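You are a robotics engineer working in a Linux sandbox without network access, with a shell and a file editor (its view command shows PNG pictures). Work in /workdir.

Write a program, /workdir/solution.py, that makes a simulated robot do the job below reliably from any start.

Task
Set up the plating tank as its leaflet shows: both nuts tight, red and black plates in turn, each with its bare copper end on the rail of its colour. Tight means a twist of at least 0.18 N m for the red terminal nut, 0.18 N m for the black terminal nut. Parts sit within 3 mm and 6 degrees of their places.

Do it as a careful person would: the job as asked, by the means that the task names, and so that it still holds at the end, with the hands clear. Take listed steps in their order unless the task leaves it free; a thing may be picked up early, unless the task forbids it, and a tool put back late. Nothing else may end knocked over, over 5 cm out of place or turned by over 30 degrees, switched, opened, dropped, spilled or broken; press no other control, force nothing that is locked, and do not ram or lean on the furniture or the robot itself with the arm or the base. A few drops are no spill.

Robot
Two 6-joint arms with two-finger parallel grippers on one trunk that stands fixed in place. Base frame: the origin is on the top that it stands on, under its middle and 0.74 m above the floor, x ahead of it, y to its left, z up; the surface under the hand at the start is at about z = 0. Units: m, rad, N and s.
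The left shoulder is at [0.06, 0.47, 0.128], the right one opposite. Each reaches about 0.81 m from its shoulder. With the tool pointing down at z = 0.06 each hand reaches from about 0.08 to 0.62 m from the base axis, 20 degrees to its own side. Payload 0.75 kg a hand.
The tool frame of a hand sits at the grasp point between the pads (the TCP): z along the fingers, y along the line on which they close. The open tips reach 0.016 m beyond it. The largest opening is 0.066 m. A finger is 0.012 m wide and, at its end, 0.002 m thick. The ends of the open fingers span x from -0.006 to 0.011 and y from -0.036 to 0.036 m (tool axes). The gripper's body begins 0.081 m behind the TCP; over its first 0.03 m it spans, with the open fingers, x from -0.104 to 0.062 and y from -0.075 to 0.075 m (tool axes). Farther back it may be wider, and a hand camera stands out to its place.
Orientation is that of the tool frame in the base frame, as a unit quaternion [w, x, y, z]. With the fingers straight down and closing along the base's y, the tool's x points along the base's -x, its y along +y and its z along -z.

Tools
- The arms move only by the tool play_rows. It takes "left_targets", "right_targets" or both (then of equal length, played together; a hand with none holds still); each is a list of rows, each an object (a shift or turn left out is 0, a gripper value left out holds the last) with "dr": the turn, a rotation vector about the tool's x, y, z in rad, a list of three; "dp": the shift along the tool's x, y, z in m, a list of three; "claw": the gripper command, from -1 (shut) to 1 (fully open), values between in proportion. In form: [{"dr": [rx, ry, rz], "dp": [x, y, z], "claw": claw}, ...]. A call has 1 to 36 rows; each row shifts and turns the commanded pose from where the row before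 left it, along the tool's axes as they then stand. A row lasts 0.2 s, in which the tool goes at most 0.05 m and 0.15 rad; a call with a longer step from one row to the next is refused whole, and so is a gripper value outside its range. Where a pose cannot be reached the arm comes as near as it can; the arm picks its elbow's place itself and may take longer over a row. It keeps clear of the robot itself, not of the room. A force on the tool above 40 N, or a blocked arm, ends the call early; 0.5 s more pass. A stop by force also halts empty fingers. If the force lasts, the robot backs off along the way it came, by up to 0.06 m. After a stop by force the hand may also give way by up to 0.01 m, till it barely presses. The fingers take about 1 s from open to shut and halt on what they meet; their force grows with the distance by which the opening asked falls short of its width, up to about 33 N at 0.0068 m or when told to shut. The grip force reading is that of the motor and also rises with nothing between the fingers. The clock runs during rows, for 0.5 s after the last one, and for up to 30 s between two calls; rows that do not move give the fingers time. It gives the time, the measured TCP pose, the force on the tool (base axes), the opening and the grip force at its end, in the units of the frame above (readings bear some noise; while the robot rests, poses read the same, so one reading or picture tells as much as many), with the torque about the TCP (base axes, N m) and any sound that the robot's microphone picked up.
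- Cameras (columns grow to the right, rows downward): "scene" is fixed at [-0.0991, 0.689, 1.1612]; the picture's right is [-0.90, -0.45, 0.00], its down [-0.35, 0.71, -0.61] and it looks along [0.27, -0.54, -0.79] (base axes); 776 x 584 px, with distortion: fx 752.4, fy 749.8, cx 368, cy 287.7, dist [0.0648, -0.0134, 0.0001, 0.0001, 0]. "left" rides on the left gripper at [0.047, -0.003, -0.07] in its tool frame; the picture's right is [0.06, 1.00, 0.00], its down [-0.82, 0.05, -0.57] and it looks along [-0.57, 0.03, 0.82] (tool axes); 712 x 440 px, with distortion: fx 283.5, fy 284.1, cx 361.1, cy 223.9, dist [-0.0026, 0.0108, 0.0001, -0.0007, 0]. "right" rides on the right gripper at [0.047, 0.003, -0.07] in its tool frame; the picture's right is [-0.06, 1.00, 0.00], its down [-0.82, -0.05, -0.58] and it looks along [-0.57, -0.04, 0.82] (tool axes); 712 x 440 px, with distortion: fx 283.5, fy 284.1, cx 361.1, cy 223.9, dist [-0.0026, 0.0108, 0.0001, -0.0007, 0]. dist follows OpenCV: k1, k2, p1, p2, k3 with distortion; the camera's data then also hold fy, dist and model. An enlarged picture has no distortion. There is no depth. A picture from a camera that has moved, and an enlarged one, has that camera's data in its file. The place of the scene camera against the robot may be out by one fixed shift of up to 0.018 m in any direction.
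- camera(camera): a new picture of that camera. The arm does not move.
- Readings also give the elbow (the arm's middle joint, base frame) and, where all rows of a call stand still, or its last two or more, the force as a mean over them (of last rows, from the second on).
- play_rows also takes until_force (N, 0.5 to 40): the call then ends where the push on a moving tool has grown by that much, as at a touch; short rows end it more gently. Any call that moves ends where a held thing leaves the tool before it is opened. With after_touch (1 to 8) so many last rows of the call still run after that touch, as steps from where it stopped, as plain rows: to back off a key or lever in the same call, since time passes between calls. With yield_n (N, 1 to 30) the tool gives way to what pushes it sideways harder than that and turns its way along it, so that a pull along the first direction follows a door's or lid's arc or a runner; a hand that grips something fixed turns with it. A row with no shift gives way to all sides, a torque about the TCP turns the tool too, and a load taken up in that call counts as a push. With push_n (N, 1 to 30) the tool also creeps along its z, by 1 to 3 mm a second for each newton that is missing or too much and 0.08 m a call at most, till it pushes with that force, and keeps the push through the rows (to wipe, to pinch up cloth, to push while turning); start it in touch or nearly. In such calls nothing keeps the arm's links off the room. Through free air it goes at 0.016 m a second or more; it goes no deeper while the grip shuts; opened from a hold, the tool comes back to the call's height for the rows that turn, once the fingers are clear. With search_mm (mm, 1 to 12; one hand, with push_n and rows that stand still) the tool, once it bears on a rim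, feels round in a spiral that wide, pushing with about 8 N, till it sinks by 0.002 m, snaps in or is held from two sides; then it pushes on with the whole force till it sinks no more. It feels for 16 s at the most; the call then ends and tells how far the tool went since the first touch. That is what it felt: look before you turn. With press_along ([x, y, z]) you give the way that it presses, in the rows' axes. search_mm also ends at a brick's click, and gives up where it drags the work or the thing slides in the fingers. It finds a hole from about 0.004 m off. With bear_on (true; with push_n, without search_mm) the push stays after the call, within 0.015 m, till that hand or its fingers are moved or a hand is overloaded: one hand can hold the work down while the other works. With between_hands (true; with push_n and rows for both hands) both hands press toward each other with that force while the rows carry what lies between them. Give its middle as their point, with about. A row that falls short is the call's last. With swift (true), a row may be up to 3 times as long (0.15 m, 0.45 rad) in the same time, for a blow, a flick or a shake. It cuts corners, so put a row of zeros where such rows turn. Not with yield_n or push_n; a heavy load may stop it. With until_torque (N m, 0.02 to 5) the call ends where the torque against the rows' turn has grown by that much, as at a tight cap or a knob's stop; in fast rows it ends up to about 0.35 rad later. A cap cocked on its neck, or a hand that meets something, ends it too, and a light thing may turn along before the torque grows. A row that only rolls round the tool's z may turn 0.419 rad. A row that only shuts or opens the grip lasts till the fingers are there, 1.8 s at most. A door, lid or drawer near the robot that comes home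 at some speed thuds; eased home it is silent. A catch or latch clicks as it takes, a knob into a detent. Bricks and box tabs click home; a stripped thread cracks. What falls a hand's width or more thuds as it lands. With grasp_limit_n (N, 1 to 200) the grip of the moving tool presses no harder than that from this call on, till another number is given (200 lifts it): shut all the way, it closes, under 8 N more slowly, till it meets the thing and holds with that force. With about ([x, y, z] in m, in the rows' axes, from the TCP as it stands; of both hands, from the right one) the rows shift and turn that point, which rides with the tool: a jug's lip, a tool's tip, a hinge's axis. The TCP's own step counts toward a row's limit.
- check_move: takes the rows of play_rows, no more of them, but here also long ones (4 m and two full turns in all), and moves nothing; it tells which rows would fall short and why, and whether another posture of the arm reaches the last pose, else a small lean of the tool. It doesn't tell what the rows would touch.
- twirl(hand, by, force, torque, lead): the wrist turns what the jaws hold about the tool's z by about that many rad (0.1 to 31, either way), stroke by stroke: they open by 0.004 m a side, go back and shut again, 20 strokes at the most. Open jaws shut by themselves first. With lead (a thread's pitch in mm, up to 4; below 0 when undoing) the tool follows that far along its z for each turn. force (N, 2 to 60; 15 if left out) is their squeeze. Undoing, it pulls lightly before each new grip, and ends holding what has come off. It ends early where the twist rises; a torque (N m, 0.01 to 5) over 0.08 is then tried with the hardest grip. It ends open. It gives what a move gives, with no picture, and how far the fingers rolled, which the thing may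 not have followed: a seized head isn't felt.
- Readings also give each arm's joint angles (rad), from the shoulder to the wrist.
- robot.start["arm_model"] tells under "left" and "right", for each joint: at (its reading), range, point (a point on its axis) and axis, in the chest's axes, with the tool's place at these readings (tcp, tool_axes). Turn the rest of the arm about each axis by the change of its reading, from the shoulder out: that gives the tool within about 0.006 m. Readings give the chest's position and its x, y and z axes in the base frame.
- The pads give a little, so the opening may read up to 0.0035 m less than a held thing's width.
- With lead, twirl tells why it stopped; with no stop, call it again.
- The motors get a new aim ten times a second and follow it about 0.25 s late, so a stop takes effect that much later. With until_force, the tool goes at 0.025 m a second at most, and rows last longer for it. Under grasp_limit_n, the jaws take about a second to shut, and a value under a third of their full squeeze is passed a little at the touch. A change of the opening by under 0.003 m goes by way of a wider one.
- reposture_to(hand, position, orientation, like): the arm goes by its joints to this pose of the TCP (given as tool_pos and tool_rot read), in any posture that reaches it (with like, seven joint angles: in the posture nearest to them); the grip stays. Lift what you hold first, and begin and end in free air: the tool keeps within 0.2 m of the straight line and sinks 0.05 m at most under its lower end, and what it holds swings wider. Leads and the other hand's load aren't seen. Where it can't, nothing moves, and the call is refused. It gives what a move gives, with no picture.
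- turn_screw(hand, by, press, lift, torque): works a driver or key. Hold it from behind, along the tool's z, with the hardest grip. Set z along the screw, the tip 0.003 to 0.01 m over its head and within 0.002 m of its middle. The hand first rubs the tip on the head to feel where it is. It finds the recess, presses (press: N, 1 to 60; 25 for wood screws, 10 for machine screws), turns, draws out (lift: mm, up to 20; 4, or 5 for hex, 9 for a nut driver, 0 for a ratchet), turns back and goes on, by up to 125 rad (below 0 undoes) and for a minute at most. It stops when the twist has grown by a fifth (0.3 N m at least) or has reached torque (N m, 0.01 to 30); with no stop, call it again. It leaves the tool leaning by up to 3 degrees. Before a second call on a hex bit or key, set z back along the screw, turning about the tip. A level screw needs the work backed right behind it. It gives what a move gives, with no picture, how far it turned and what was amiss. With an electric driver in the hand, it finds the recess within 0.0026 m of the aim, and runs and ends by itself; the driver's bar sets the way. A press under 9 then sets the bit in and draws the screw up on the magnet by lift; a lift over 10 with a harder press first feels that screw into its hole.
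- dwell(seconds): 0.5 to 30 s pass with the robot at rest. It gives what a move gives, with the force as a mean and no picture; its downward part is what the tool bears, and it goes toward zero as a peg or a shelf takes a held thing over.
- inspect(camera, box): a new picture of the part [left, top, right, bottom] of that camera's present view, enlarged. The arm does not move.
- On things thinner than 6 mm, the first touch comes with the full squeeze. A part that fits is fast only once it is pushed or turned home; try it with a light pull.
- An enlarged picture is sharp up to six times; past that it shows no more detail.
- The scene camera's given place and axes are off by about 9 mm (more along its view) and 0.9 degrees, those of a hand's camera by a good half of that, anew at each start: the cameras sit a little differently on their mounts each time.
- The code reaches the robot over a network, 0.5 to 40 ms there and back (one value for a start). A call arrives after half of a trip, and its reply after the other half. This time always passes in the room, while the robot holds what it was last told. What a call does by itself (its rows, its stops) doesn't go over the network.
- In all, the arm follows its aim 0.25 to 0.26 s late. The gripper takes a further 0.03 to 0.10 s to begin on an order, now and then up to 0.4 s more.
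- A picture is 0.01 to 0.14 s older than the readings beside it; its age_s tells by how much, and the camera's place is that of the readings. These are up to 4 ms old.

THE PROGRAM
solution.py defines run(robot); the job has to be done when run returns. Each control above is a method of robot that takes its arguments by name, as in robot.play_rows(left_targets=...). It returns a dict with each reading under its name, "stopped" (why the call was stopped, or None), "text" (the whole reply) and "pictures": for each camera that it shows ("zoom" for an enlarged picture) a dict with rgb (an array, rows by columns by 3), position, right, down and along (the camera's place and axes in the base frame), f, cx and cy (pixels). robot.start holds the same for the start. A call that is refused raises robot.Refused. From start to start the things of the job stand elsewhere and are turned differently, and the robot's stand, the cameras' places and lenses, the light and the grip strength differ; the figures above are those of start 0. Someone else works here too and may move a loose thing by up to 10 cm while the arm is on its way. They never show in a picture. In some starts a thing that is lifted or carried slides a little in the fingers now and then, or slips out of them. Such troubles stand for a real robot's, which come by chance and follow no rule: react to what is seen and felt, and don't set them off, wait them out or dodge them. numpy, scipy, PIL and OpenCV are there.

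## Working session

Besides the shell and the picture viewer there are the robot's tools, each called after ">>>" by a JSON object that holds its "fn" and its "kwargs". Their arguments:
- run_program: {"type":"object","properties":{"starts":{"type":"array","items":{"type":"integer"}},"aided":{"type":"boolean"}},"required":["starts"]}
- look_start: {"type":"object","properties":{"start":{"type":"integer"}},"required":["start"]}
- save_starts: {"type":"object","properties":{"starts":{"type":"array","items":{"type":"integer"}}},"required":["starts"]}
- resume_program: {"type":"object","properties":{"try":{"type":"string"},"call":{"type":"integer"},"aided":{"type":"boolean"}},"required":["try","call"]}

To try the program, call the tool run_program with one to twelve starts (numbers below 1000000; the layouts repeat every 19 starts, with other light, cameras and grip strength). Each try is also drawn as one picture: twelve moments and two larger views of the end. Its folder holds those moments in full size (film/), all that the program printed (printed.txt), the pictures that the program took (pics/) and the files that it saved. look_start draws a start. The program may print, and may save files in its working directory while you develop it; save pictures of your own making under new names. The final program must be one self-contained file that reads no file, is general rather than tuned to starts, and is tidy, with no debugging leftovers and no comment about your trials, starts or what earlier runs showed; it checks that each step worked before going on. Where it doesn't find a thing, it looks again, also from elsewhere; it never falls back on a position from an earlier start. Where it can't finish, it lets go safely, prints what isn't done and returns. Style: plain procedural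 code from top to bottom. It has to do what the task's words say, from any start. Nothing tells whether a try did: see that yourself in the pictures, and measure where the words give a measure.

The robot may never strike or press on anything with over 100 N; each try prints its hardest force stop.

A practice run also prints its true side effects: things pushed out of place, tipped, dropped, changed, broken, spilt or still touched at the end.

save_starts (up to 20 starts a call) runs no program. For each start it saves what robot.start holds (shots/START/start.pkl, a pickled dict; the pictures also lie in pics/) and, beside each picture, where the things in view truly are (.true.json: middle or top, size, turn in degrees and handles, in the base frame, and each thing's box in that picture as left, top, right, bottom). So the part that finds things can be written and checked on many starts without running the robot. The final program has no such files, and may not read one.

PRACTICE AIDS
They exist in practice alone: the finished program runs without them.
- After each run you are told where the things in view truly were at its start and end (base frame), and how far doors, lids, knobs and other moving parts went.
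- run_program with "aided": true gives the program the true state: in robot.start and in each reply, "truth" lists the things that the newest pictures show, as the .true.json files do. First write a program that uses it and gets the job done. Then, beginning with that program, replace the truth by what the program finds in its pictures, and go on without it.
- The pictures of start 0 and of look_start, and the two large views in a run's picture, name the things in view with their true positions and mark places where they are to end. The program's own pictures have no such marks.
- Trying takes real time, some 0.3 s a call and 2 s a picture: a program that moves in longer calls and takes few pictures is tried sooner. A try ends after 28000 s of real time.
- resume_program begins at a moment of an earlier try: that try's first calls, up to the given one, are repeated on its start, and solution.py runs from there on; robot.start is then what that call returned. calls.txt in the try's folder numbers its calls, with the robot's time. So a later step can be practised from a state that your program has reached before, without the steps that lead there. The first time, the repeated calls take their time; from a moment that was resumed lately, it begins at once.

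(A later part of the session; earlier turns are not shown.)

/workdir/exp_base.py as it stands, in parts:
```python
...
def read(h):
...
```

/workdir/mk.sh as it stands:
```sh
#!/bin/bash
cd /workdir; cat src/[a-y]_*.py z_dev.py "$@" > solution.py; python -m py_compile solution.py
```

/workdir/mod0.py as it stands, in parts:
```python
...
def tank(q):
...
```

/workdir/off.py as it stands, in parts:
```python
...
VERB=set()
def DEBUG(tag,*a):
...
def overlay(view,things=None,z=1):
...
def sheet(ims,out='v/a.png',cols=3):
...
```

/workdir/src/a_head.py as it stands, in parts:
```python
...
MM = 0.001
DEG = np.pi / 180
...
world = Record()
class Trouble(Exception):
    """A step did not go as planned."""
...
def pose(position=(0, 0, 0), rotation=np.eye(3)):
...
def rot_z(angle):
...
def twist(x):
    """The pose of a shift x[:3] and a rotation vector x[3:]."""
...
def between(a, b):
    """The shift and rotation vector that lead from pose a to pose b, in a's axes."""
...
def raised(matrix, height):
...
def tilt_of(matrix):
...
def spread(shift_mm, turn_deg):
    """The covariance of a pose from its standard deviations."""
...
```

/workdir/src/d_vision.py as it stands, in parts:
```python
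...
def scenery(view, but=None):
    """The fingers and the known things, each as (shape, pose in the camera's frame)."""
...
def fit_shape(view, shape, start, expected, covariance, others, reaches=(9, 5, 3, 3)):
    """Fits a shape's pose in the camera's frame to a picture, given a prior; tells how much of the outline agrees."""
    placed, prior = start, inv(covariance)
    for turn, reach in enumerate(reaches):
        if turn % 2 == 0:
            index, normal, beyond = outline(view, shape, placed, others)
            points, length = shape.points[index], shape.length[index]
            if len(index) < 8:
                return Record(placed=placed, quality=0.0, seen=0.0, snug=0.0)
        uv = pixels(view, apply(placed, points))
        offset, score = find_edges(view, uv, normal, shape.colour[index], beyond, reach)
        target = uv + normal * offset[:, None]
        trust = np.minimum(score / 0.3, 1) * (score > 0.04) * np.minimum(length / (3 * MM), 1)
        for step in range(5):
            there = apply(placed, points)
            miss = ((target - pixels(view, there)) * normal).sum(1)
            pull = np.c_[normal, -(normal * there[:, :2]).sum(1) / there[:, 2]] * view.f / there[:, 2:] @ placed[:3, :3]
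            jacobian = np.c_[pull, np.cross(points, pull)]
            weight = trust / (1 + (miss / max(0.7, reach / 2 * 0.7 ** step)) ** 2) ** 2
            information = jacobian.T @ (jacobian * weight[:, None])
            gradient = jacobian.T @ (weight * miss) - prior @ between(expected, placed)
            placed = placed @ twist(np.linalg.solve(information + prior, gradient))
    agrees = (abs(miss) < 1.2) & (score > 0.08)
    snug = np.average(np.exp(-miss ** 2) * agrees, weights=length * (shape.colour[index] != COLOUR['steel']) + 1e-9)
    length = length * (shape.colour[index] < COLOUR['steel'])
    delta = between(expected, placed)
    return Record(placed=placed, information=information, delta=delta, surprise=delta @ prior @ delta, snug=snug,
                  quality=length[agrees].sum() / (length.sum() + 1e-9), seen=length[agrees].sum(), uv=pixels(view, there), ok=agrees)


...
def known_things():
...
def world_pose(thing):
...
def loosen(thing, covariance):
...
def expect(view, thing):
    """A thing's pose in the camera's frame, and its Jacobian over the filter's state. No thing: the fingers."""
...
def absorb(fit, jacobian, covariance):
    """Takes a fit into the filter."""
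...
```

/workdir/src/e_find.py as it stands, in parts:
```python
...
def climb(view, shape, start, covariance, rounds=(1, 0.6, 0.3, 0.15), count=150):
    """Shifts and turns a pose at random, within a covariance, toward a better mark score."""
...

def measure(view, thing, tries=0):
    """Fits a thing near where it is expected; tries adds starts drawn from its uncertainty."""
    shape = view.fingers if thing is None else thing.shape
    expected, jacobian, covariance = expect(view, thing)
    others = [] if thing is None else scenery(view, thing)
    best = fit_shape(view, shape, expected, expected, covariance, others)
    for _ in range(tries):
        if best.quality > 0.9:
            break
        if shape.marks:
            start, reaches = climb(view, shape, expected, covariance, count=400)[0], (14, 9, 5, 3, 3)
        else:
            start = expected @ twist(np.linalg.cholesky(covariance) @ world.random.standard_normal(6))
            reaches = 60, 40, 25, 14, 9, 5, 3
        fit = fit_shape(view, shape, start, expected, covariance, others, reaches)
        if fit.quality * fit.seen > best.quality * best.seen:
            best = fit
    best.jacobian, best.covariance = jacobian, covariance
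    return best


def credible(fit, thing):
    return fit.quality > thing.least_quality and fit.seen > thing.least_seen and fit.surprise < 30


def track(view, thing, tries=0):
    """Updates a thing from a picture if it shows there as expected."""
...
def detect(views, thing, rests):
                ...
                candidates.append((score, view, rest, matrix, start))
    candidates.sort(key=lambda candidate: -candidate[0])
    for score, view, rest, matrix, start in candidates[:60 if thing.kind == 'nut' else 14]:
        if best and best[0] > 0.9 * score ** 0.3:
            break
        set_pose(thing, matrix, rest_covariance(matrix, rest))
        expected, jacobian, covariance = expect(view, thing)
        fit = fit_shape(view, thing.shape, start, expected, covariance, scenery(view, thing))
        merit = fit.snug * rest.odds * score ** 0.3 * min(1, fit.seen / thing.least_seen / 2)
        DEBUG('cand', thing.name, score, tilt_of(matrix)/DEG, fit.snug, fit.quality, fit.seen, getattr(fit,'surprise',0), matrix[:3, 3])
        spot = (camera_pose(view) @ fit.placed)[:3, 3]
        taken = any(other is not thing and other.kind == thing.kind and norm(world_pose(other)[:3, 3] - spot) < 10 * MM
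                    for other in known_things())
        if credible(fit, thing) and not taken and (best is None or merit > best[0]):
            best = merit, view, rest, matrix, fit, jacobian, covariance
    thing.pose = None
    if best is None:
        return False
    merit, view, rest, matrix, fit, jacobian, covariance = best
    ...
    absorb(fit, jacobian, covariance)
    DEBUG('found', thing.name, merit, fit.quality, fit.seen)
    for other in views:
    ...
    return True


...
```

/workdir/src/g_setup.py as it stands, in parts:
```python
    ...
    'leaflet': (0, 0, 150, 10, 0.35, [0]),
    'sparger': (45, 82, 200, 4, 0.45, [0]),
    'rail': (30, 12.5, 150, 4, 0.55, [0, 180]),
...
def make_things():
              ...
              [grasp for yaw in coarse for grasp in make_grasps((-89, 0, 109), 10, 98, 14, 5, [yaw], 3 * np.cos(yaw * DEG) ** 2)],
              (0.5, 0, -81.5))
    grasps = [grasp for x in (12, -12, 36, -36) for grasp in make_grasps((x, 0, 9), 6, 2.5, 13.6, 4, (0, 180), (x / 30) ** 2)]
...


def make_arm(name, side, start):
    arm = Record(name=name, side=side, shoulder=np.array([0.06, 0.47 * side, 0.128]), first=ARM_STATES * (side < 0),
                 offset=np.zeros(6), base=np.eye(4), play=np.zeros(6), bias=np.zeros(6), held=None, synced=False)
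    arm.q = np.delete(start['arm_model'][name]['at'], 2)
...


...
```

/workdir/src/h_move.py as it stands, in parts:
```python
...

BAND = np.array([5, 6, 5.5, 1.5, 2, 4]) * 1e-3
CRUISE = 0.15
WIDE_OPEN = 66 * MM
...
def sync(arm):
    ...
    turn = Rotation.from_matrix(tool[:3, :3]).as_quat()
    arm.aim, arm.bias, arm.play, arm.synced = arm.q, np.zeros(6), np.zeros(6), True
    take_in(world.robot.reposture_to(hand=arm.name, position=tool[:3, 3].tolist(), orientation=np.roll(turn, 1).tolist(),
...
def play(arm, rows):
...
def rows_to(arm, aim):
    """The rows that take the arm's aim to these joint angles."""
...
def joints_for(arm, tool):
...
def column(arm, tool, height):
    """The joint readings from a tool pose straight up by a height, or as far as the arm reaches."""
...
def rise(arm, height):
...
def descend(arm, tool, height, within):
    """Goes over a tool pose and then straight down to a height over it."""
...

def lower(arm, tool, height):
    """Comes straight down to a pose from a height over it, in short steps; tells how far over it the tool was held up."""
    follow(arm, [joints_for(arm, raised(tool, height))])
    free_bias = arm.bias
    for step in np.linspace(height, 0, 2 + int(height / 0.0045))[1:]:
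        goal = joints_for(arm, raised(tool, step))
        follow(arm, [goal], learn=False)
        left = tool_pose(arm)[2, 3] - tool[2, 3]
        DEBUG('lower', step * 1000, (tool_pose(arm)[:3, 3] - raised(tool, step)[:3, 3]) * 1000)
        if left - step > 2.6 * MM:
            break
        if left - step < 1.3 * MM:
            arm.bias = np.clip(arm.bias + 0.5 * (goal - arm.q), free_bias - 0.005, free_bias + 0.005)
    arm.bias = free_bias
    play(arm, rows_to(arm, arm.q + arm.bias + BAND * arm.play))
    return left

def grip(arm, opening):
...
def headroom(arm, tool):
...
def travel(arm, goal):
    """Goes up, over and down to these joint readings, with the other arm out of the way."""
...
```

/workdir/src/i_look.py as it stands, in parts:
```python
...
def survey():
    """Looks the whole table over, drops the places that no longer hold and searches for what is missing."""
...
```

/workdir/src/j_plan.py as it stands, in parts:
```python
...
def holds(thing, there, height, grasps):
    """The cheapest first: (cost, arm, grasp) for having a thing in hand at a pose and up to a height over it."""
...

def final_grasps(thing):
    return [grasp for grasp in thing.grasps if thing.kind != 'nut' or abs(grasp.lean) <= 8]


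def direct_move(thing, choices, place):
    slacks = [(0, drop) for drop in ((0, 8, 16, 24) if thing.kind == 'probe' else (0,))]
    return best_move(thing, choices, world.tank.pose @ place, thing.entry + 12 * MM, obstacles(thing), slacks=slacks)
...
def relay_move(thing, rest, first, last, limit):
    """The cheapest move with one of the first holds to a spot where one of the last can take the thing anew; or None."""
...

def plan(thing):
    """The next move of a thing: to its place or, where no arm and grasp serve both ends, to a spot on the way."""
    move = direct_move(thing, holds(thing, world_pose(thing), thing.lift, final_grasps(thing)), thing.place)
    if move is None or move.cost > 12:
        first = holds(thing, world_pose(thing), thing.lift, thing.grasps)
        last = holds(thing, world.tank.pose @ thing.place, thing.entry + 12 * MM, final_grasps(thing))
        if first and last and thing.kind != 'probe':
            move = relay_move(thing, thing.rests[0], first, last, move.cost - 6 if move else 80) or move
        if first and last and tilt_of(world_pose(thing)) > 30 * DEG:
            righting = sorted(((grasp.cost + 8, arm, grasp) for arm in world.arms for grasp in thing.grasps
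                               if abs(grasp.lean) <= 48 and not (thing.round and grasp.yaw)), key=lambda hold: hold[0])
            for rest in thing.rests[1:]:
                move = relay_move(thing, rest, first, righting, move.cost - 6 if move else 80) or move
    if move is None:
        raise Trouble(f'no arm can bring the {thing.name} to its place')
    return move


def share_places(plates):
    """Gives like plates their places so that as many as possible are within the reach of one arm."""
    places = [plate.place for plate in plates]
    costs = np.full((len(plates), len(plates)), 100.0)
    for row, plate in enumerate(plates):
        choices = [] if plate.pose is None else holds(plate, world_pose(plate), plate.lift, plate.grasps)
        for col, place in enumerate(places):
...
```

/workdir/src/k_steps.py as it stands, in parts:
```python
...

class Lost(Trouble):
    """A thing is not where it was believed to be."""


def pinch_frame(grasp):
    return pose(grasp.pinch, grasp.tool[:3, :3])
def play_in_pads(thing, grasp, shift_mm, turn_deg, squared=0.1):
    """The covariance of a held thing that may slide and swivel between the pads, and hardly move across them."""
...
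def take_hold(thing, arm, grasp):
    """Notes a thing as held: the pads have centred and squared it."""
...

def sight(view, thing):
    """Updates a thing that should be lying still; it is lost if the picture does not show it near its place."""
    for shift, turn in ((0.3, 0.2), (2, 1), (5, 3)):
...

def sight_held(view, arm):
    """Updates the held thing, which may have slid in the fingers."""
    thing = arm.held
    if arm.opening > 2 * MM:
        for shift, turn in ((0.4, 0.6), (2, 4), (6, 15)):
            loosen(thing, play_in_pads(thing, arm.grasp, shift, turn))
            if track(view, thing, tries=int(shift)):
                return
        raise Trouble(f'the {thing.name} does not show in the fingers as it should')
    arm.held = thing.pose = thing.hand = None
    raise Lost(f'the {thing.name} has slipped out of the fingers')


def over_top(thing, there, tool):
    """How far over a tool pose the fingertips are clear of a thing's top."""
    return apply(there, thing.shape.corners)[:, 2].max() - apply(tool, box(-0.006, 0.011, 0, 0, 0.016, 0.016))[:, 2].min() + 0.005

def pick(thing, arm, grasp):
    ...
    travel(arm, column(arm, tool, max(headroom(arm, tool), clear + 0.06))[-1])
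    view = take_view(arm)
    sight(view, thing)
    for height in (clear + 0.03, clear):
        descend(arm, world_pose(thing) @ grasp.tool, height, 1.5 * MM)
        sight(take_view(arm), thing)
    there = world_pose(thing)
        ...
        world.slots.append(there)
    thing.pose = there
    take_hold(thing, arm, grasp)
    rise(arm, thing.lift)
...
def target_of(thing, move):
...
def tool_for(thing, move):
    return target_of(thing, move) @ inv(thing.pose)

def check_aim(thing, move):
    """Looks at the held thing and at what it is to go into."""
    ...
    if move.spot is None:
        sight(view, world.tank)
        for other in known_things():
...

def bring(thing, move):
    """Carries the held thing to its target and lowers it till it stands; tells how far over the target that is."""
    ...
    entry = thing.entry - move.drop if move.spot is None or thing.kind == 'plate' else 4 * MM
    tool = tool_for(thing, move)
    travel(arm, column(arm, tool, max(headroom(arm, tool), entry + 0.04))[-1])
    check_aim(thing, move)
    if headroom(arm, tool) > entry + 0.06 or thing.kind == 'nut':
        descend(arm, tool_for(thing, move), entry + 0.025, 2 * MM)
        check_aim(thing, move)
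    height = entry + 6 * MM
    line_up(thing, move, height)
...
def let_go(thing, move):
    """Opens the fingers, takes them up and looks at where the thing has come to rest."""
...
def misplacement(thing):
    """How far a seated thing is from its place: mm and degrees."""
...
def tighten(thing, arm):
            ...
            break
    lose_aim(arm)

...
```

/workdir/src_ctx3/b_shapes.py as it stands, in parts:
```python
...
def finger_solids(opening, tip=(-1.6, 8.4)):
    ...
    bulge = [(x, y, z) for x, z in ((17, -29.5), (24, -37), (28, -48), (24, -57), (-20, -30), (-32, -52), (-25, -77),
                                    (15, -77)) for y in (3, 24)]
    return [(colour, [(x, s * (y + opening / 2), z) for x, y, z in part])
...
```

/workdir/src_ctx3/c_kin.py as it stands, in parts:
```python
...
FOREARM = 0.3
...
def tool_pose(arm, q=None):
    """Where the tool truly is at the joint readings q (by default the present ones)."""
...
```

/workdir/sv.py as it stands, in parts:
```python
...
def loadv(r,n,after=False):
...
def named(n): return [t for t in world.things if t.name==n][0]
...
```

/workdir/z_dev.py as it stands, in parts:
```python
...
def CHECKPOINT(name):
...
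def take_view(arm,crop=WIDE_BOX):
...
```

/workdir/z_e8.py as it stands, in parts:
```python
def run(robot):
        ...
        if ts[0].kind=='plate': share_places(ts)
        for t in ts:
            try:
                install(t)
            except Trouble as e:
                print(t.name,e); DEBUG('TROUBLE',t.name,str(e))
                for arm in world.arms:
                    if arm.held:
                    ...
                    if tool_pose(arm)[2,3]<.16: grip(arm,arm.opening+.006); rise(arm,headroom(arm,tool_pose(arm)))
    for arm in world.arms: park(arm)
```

View /workdir/v/a.png

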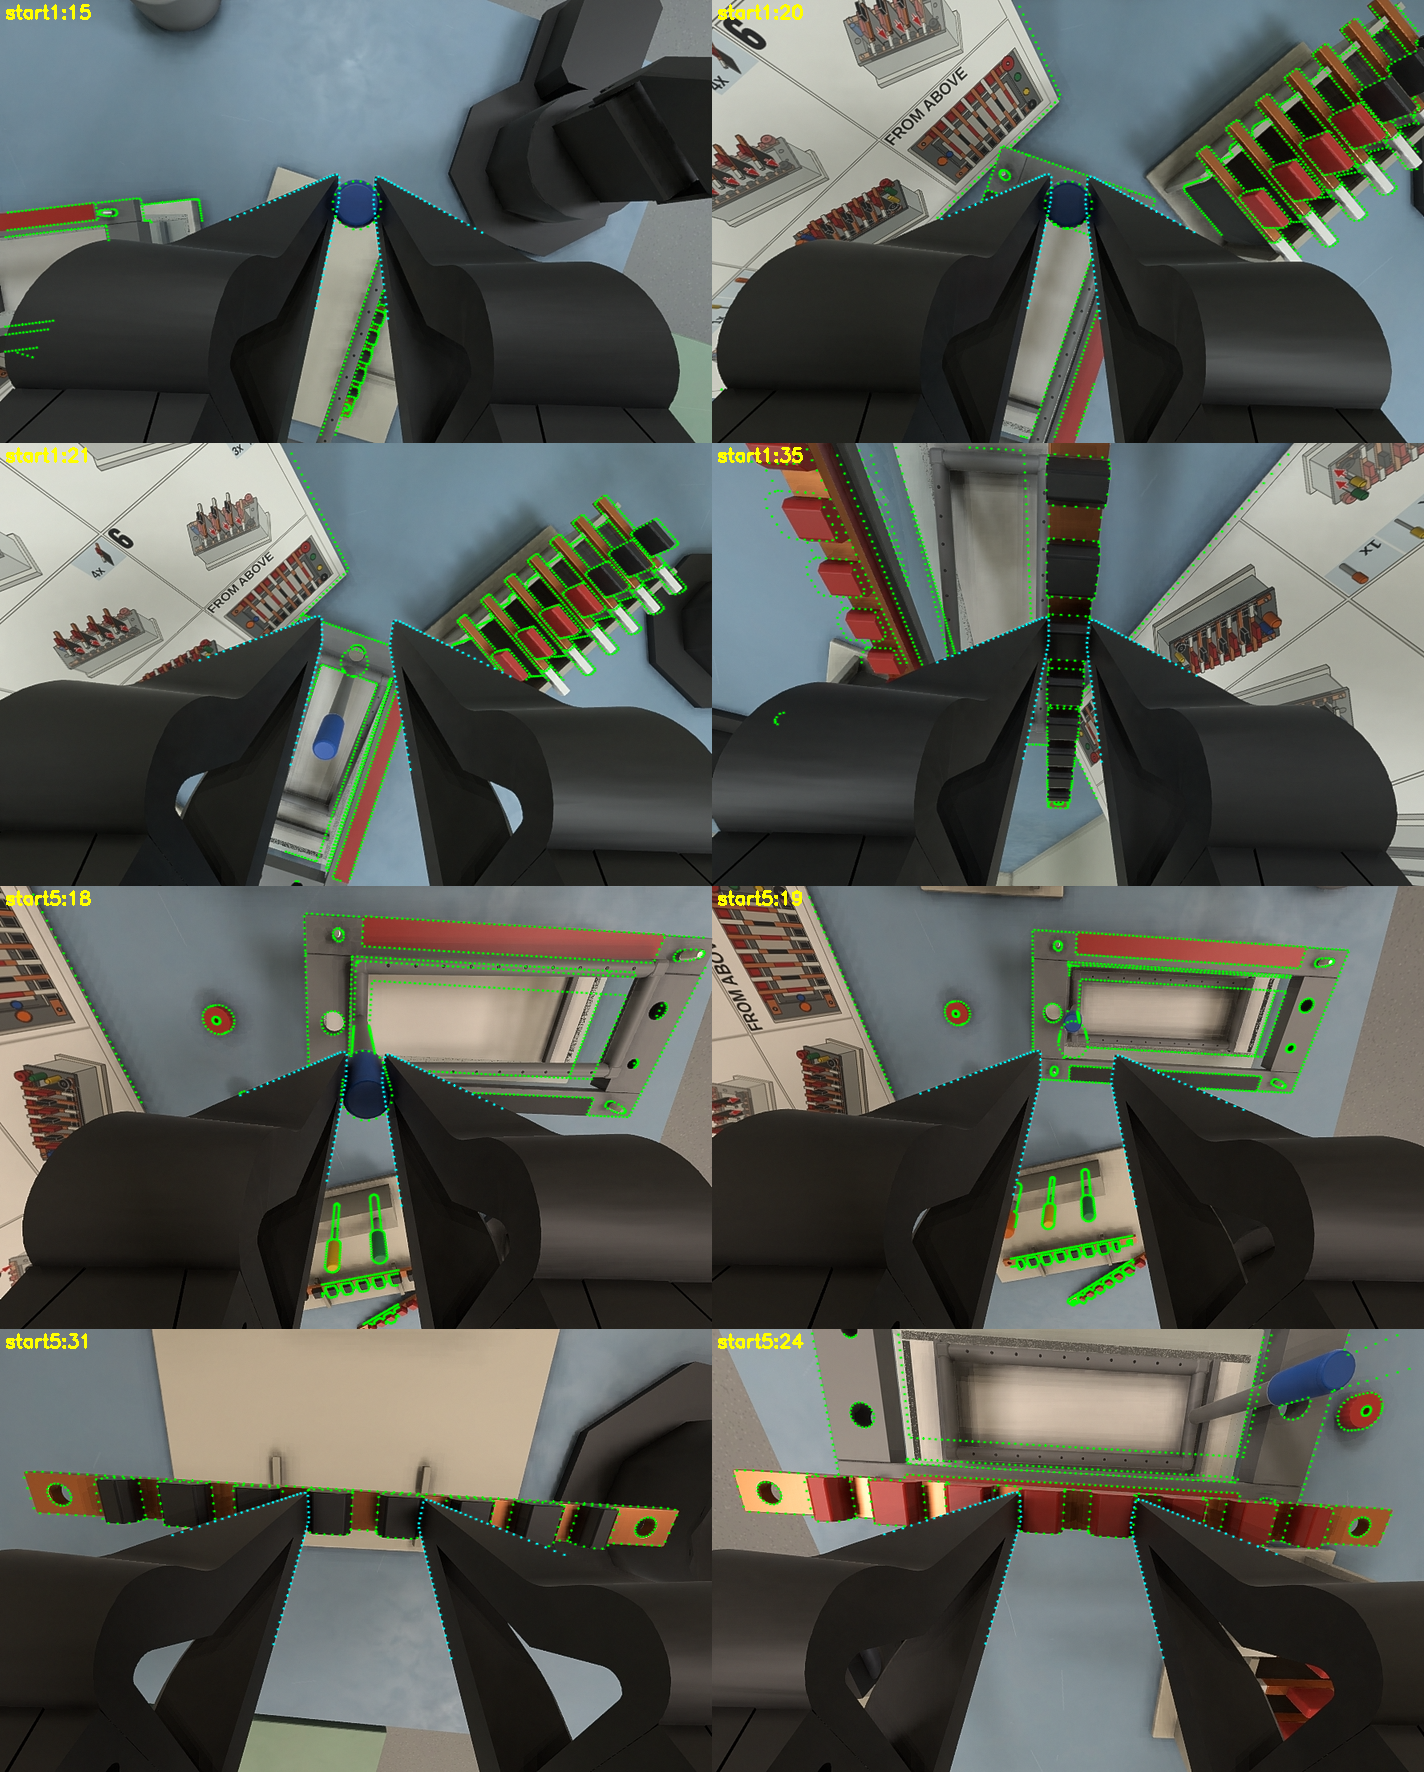

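```bash
cd /workdir; cat > ed.py <<'E'
def sub(f,a,b,n=1):
    f=f if '.' in f else __import__('glob').glob(f'/workdir/src/{f}_*.py')[0]
    s=open(f).read(); assert a in s,(f,a); open(f,'w').write(s.replace(a,b) if n==0 else s.replace(a,b,n))
def redef(f,name,text):
    """replace a top-level def"""
    import re
    f=f if '.' in f else __import__('glob').glob(f'/workdir/src/{f}_*.py')[0]
    s=open(f).read(); m=re.search(r'^def %s\(.*?(?=^\S|\Z)'%name,s,re.S|re.M)
    m=re.compile(r'^def %s\([^\n]*\n(?:(?:[ \t][^\n]*)?\n)*'%name,re.M).search(s); assert m,name
    open(f,'w').write(s[:m.start()]+(text.strip('\n')+'\n\n\n' if text.strip() else '')+s[m.end():])
E
python - <<'E'
from ed import *
sub('b',"(15, -77)) for y in (3, 24)]","(15, -77)) for y in (3, 42)]")
sub('g',"(0.5, 0, -81.5))","(0.5, 0, -76.5))")
sub('g',"'sparger': (45, 82,","'sparger': (45, 77,")
sub('h',"BAND = np.array([5, 6, 5.5, 1.5, 2, 4]) * 1e-3\n","")
redef('h','lose_aim','''
def aim_for(arm, q, heading=0):
    """The aim that brings the soft joints to readings q: ahead of their sag, and of their friction where they move."""
    reach = abs(0.306 * np.sin(q[1] + 0.196) + FOREARM * np.sin(q[1] + q[2]))
    sag, friction = np.array([0, 50 * reach - 5, 11, 0, 0, 0]), np.array([5.3, 27 * reach, 8.5, 1.3, 2.5, 4])
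    return q + arm.bias + (friction * heading - sag) / 1000


def lose_aim(arm):
    arm.aim, arm.synced = aim_for(arm, arm.q), False
''')
sub('h',"arm.aim, arm.bias, arm.play, arm.synced = arm.q, np.zeros(6), np.zeros(6), True","arm.aim, arm.bias, arm.synced = arm.q, np.zeros(6), True")
sub('g',"play=np.zeros(6), ","")
redef('h','follow','''
def follow(arm, path, gain=0.6):
    """Leads the joint readings along a path, and learns a share of what they miss its end by."""
    rows, wanted, heading = [], arm.q, np.zeros(6)
    for q in path:
        moves = abs(q - wanted) > [0.0008, 0.0015, 0.0015, 0.0015, 0.0015, 0.0015]
        heading, wanted = np.where(moves, np.sign(q - wanted), heading), np.where(moves, q, wanted)
        rows += rows_to(arm, aim_for(arm, wanted, heading))
    play(arm, rows + [{}] * (len(rows) > 2))
    DEBUG('follow', arm.name, (arm.q - wanted) * 1000, heading, arm.bias * 1000)
    if abs(arm.q - wanted).max() > 0.1:
        lose_aim(arm)
        raise Trouble(f'the {arm.name} arm did not get where it was sent')
    arm.bias = arm.bias + gain * (wanted - arm.q)
''')
redef('h','lower','''
def lower(arm, tool, height):
    """Comes straight down to a pose from a height over it, pushing a few newtons at most; tells the height left."""
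    free_bias = arm.bias
    for step in [*np.linspace(height, 0, 2 + int(height / 0.004))[1:], 0, 0]:
        follow(arm, [joints_for(arm, raised(tool, step))], gain=0.5)
        arm.bias = np.clip(arm.bias, free_bias - 0.008, free_bias + 0.008)
        left = tool_pose(arm)[2, 3] - tool[2, 3]
        DEBUG('lower', step * 1000, (tool_pose(arm)[:3, 3] - raised(tool, step)[:3, 3]) * 1000)
        if left - step > 6 * MM or (step == 0 and left < 1 * MM):
            break
    if left > 1 * MM:
        arm.bias = free_bias
    play(arm, rows_to(arm, aim_for(arm, arm.q)))
    return left
''')
sub('d',"return Record(placed=placed, quality=0.0, seen=0.0, snug=0.0)","return Record(placed=placed, quality=0.0, seen=0.0, shown=0.0, snug=0.0, surprise=0.0)")
sub('d',"seen=length[agrees].sum(), uv=","seen=length[agrees].sum(), shown=length.sum(), uv=")
redef('e','measure','''
def measure(view, thing, tries=0):
    """Fits a thing near where it is expected; tries adds wider searches within its uncertainty."""
    shape = view.fingers if thing is None else thing.shape
    expected, jacobian, covariance = expect(view, thing)
    others = [] if thing is None else scenery(view, thing)
    best = fit_shape(view, shape, expected, expected, covariance, others)
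    shown = best.shown
    for attempt in range(tries):
        if best.quality > 0.9:
            break
        if shape.marks and attempt % 2:
            start, reaches = climb(view, shape, expected, covariance, count=400)[0], (14, 9, 5, 3, 3)
        else:
            start = expected @ twist(np.linalg.cholesky(covariance) @ world.random.standard_normal(6) * (attempt > 0))
            reaches = (25, 18, 12, 8, 5, 3, 3) if thing else (60, 40, 25, 14, 9, 5, 3)
        fit = fit_shape(view, shape, start, expected, covariance, others, reaches)
        if merit(fit) > 1.03 * merit(best):
            best = fit
    best.jacobian, best.covariance, best.shown = jacobian, covariance, shown
    return best


def merit(fit):
    return fit.quality * fit.seen * (fit.surprise < 30)
''')
sub('e',"        merit = fit.snug *","        worth = fit.snug *")
sub('e',"or merit > best[0])","or worth > best[0])")
sub('e',"best = merit, view","best = worth, view")
sub('e',"    merit, view, rest","    worth, view, rest")
sub('e',"thing.name, merit,","thing.name, worth,")
redef('j','final_grasps','''
def final_grasps(thing):
    """The grasps fit for the last move: a nut is held along its axis, the sparger with its ring in the camera's view."""
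    return [grasp for grasp in thing.grasps if (thing.kind != 'nut' or abs(grasp.lean) <= 8)
            and (thing.kind != 'sparger' or abs(np.cos(grasp.yaw * DEG)) < 0.6)]
''')
redef('j','plan','''
def plan(thing):
    """The next move of a thing: to its place or, where no arm and grasp serve both ends, to a spot on the way."""
    def choices(grasps):
        if thing.hand:
            fit = any((grasp.lean, grasp.yaw) == (thing.hand.grasp.lean, thing.hand.grasp.yaw) for grasp in grasps)
            return [(0, thing.hand, thing.hand.grasp)] if fit or grasps is thing.grasps else []
        return holds(thing, world_pose(thing), thing.lift, grasps)

    move = direct_move(thing, choices(final_grasps(thing)), thing.place)
    if move is None or move.cost > 12:
        first = choices(thing.grasps)
        last = holds(thing, world.tank.pose @ thing.place, thing.entry + 12 * MM, final_grasps(thing))
        if first and last and thing.kind != 'probe':
            move = relay_move(thing, thing.rests[0], first, last, move.cost - 6 if move else 80) or move
        if first and last and tilt_of(world_pose(thing)) > 30 * DEG:
            righting = sorted(((grasp.cost + 8, arm, grasp) for arm in world.arms for grasp in thing.grasps
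                               if abs(grasp.lean) <= 48 and not (thing.round and grasp.yaw)), key=lambda hold: hold[0])
            for rest in thing.rests[1:]:
                move = relay_move(thing, rest, first, righting, move.cost - 6 if move else 80) or move
    if move is None:
        raise Trouble(f'no arm can bring the {thing.name} to its place')
    return move
''')
redef('k','sight','''
def sight(view, thing, doubts, least_quality):
    """Updates a thing from a picture, with the least of these added doubts that lets it fit well; tells if it did."""
    covariance, best = world.covariance, None
    for level, doubt in enumerate(doubts):
        world.covariance = covariance.copy()
        loosen(thing, doubt)
        fit = measure(view, thing, tries=3 * level)
        DEBUG("sight", thing.name, level, fit.quality, fit.seen, fit.surprise, (getattr(fit, 'delta', np.zeros(6))*1000).round(1), (np.sqrt(np.diag(fit.covariance))*1000).round())
        if best is None or merit(fit) > 1.2 * merit(best):
            best, loosened = fit, world.covariance
        if (best.quality > 0.8 and merit(best)) or fit.shown < thing.least_seen / 3:
            break
    found = best.quality > least_quality and best.seen > thing.least_seen / 3 and merit(best) > 0
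    world.covariance = loosened if found else covariance
    if found:
        absorb(best, best.jacobian, best.covariance)
    return found or (thing is world.tank and best.shown < thing.least_seen)


def sight_still(view, thing):
    """Updates a thing that should be lying still; it is lost if the picture does not show it near its place."""
    turning = {'nut': 4, 'tank': 0.3}.get(thing.kind, 1)
    doubts = [spread(shift, turn * turning) for shift, turn in ((0.2, 0.15), (2, 1), (5, 3))]
    if not sight(view, thing, doubts, 0.75 * thing.least_quality):
        thing.pose = None
        raise Trouble(f'the {thing.name} is not where it was')
''')
redef('k','sight_held','''
def sight_held(view, arm):
    """Updates the held thing, which may have slid in the fingers or out of them."""
    thing, grasp = arm.held, arm.grasp
    if arm.opening < 2 * MM:
        arm.held = thing.pose = thing.hand = None
        raise Trouble(f'the {thing.name} has slipped out of the fingers')
    doubts = [play_in_pads(thing, grasp, *doubt) for doubt in ((0.4, 0.6, 0.2), (2, 4, 0.4), (5, 12, 0.3))]
    if not sight(view, thing, doubts, 0.35):
        raise Trouble(f'the {thing.name} does not show in the fingers as it should')
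    slid = between(pinch_frame(grasp), grasp.tool @ thing.pose @ pinch_frame(grasp))
    DEBUG('slid', slid * 1000)
    if norm(slid[:3]) > 5 * MM or norm(slid[3:5]) > 8 * DEG:
        arm.grasp = Record(**{**vars(grasp), 'tool': inv(thing.pose)})
        raise Trouble(f'the {thing.name} has slid in the fingers')
''')
s=open('src/k_steps.py').read()
s=s.replace('''class Lost(Trouble):
    """A thing is not where it was believed to be."""


''','').replace('sight(view, thing)\n','sight_still(view, thing)\n').replace('sight(take_view(arm), thing)','sight_still(take_view(arm), thing)').replace('sight(view, world.tank)','sight_still(view, world.tank)')
open('src/k_steps.py','w').write(s)
sub('k',"""    view = take_view(arm)
    sight_still(view, thing)
    for height""","""    sight_still(take_view(arm), thing)
    for height""")
sub('k',"    thing.pose = there\n    take_hold(thing, arm, grasp)","    thing.pose = thing.origin = there\n    take_hold(thing, arm, grasp)")
sub('k',"""    return target_of(thing, move) @ inv(thing.pose)""","""    return pose(move.nudge) @ target_of(thing, move) @ inv(thing.pose)""")
redef('k','install','''
def put(thing, move):
    """Lowers the held thing into its target; where it jams, it is lifted and tried again a little to one side."""
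    for attempt in range(5):
        move.nudge = rot_z(2.2 * attempt) @ [1.2 * MM * (attempt > 1), 0, 0]
        left = bring(thing, move, carry=attempt == 0)
        DEBUG('left', thing.name, left * 1000, between(target_of(thing, move), world_pose(thing)) * 1000)
        if left < (3 * MM if move.spot is None else 6 * MM) + 6 * MM * (thing.kind == 'nut' and move.spot is None):
            return
        rise(move.arm, max(thing.entry + 12 * MM - left, 8 * MM))
    raise Trouble(f'the {thing.name} does not go in')


def advance(thing):
    """Takes a thing one move nearer to its place."""
    if thing.pose is None or world.tank.pose is None:
        survey()
        if thing.pose is None:
            raise Trouble(f'the {thing.name} is not to be seen')
    CHECKPOINT(thing.name)
    move = plan(thing)
    DEBUG('plan', thing.name, move.arm.name, move.grasp.lean, move.grasp.yaw, move.cost, 'direct' if move.spot is None else move.spot[:3, 3] * 1000)
    if not thing.hand:
        pick(thing, move.arm, move.grasp)
    put(thing, move)
    if thing.kind == 'nut' and move.spot is None:
        CHECKPOINT(thing.name + ' on stud')
        take_view(move.arm)
        tighten(thing, move.arm)
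    let_go(thing, move)
    if move.spot is None:
        shift, turn = misplacement(thing)
        DEBUG('placed', thing.name, shift, turn, between(thing.place, thing.pose) * 1000)
        if shift > 2.6 or turn > 5:
            raise Trouble(f'the {thing.name} is {shift:.0f} mm and {turn:.0f} degrees off its place')
        thing.done = True


def back_off():
    """Takes both hands up out of the work; empty fingers open a little first."""
    for arm in world.arms:
        if headroom(arm, tool_pose(arm)) > 0.01:
            if not arm.held:
                grip(arm, arm.opening + 6 * MM)
            rise(arm, headroom(arm, tool_pose(arm)))


def install(thing):
    for attempt in range(5):
        try:
            advance(thing)
        except Trouble as trouble:
            print(f'Trying again: {trouble}.')
            DEBUG('TROUBLE', str(trouble))
            thing.failures += 1
            back_off()
        if thing.done or thing.failures > 2:
            return
''')
sub('k','''def bring(thing, move):''','''def bring(thing, move, carry):''')
sub('k','''    tool = tool_for(thing, move)
    travel(arm, column(arm, tool, max(headroom(arm, tool), entry + 0.04))[-1])
    check_aim(thing, move)
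    if headroom(arm, tool) > entry + 0.06 or thing.kind == 'nut':
        descend(arm, tool_for(thing, move), entry + 0.025, 2 * MM)
        check_aim(thing, move)
''','''    if carry:
        tool = tool_for(thing, move)
        travel(arm, column(arm, tool, max(headroom(arm, tool), entry + 0.04))[-1])
        check_aim(thing, move)
        if headroom(arm, tool) > entry + 0.06 or thing.kind == 'nut':
            descend(arm, tool_for(thing, move), entry + 0.025, 2 * MM)
            check_aim(thing, move)
''')
sub('z_e8.py',open('z_e8.py').read().split("for t in ts:\n")[1].split("    for arm in world.arms: park")[0],'''            install(t)
            if t.hand: return
            if t.kind=='nut' and not t.done and t.seated: t.done=True
''')
sub('k',"        if shift > 2.6 or turn > 5:","        if (shift > 2.6 or turn > 5) and thing.kind != 'nut':")
E
./mk.sh z_e8.py; export OMP_NUM_THREADS=1; cat > t22.py <<'E'
from sv import *
import off
for f in ['sight','track','slid']: VERB.add(f)
r,n=sys.argv[1:3]; v=loadv(r,int(n)); arm=v.arm
for a in sys.argv[3:]:
    try:
        t0=time.time()
        if a=='held': sight_held(v,arm)
        else: sight_still(v,named(a))
        print('t',time.time()-t0)
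    except Trouble as e: print(e)
sheet([overlay(v,known_things(),z=1.5)],cols=1)
E
python t22.py runs/013_start5 16 held tank;  python t22.py runs/013_start0 34 held;  python t22.py runs/013_start0 19 held tank;  python t22.py runs/013_start5 31 held
```

```text
sight sparger 0 0.511 0.373 7.804 [  0.   -0.9   1.3 -19.9  -7.2   3.5] [ 1.  2.  1. 12.  5. 12.]
sight sparger 1 0.899 0.644 2.97 [-1.9  5.5 -4.2  5.8 23.8 49.4] [ 3. 10.  3. 70. 30. 70.]
slid [  0.404   0.73   -0.101  27.697  -1.835 -45.159]
t 0.15888142585754395
sight tank 0 0.978 0.797 0.676 [ 0.4 -0.2  0.1  1.4  1.   2.2] [1. 1. 1. 5. 5. 5.]
t 0.038027286529541016
sight red nut 0 0.607 0.059 0.077 [ 0.   0.1  0.1  5.4 -1.1 -0. ] [ 0.  1.  1. 30. 13. 11.]
sight red nut 1 0.607 0.059 0.075 [ 0.1  0.3  0.1 19.3 -2.6 -0.2] [ 1.  2.  2. 74. 35. 30.]
sight red nut 2 0.641 0.063 0.033 [ 0.   0.4  0.2 31.3 -1.3 -0.3] [  2.   6.   5. 206.  83.  64.]
slid [-0.413  0.151 -0.546 -1.33  -7.06  -0.103]
t 0.34478235244750977
sight red rail 0 0.818 0.632 1.0 [  0.   -0.2   0.1 -13.7   1.3   0.8] [ 0.  1.  1. 15.  4.  4.]
slid [ 1.214 -0.09   0.186 -0.995  9.228  0.963]
t 0.029481887817382812
sight tank 0 0.972 1.072 7.124 [ 0.3 -1.3 -4.  -5.1  1.3 -1.7] [2. 1. 2. 5. 4. 4.]
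t 0.0323338508605957
sight black rail 0 0.524 0.383 0.101 [ 0.1 -0.1 -0.2  5.8 -2.  -1.4] [ 1.  2.  2. 37. 11. 11.]
sight black rail 1 0.52 0.381 0.023 [ 0.  -0.1 -0.2  6.5 -2.1 -1.4] [ 1.  3.  3. 78. 30. 30.]
sight black rail 2 0.628 0.386 0.68 [   0.1   -0.7   -0.2 -168.6   -2.7   -1.5] [  2.   6.   5. 213.  64.  64.]
slid [   1.483    0.037    0.629   -2.937 -168.513    0.653]
the black rail has slid in the fingers
```

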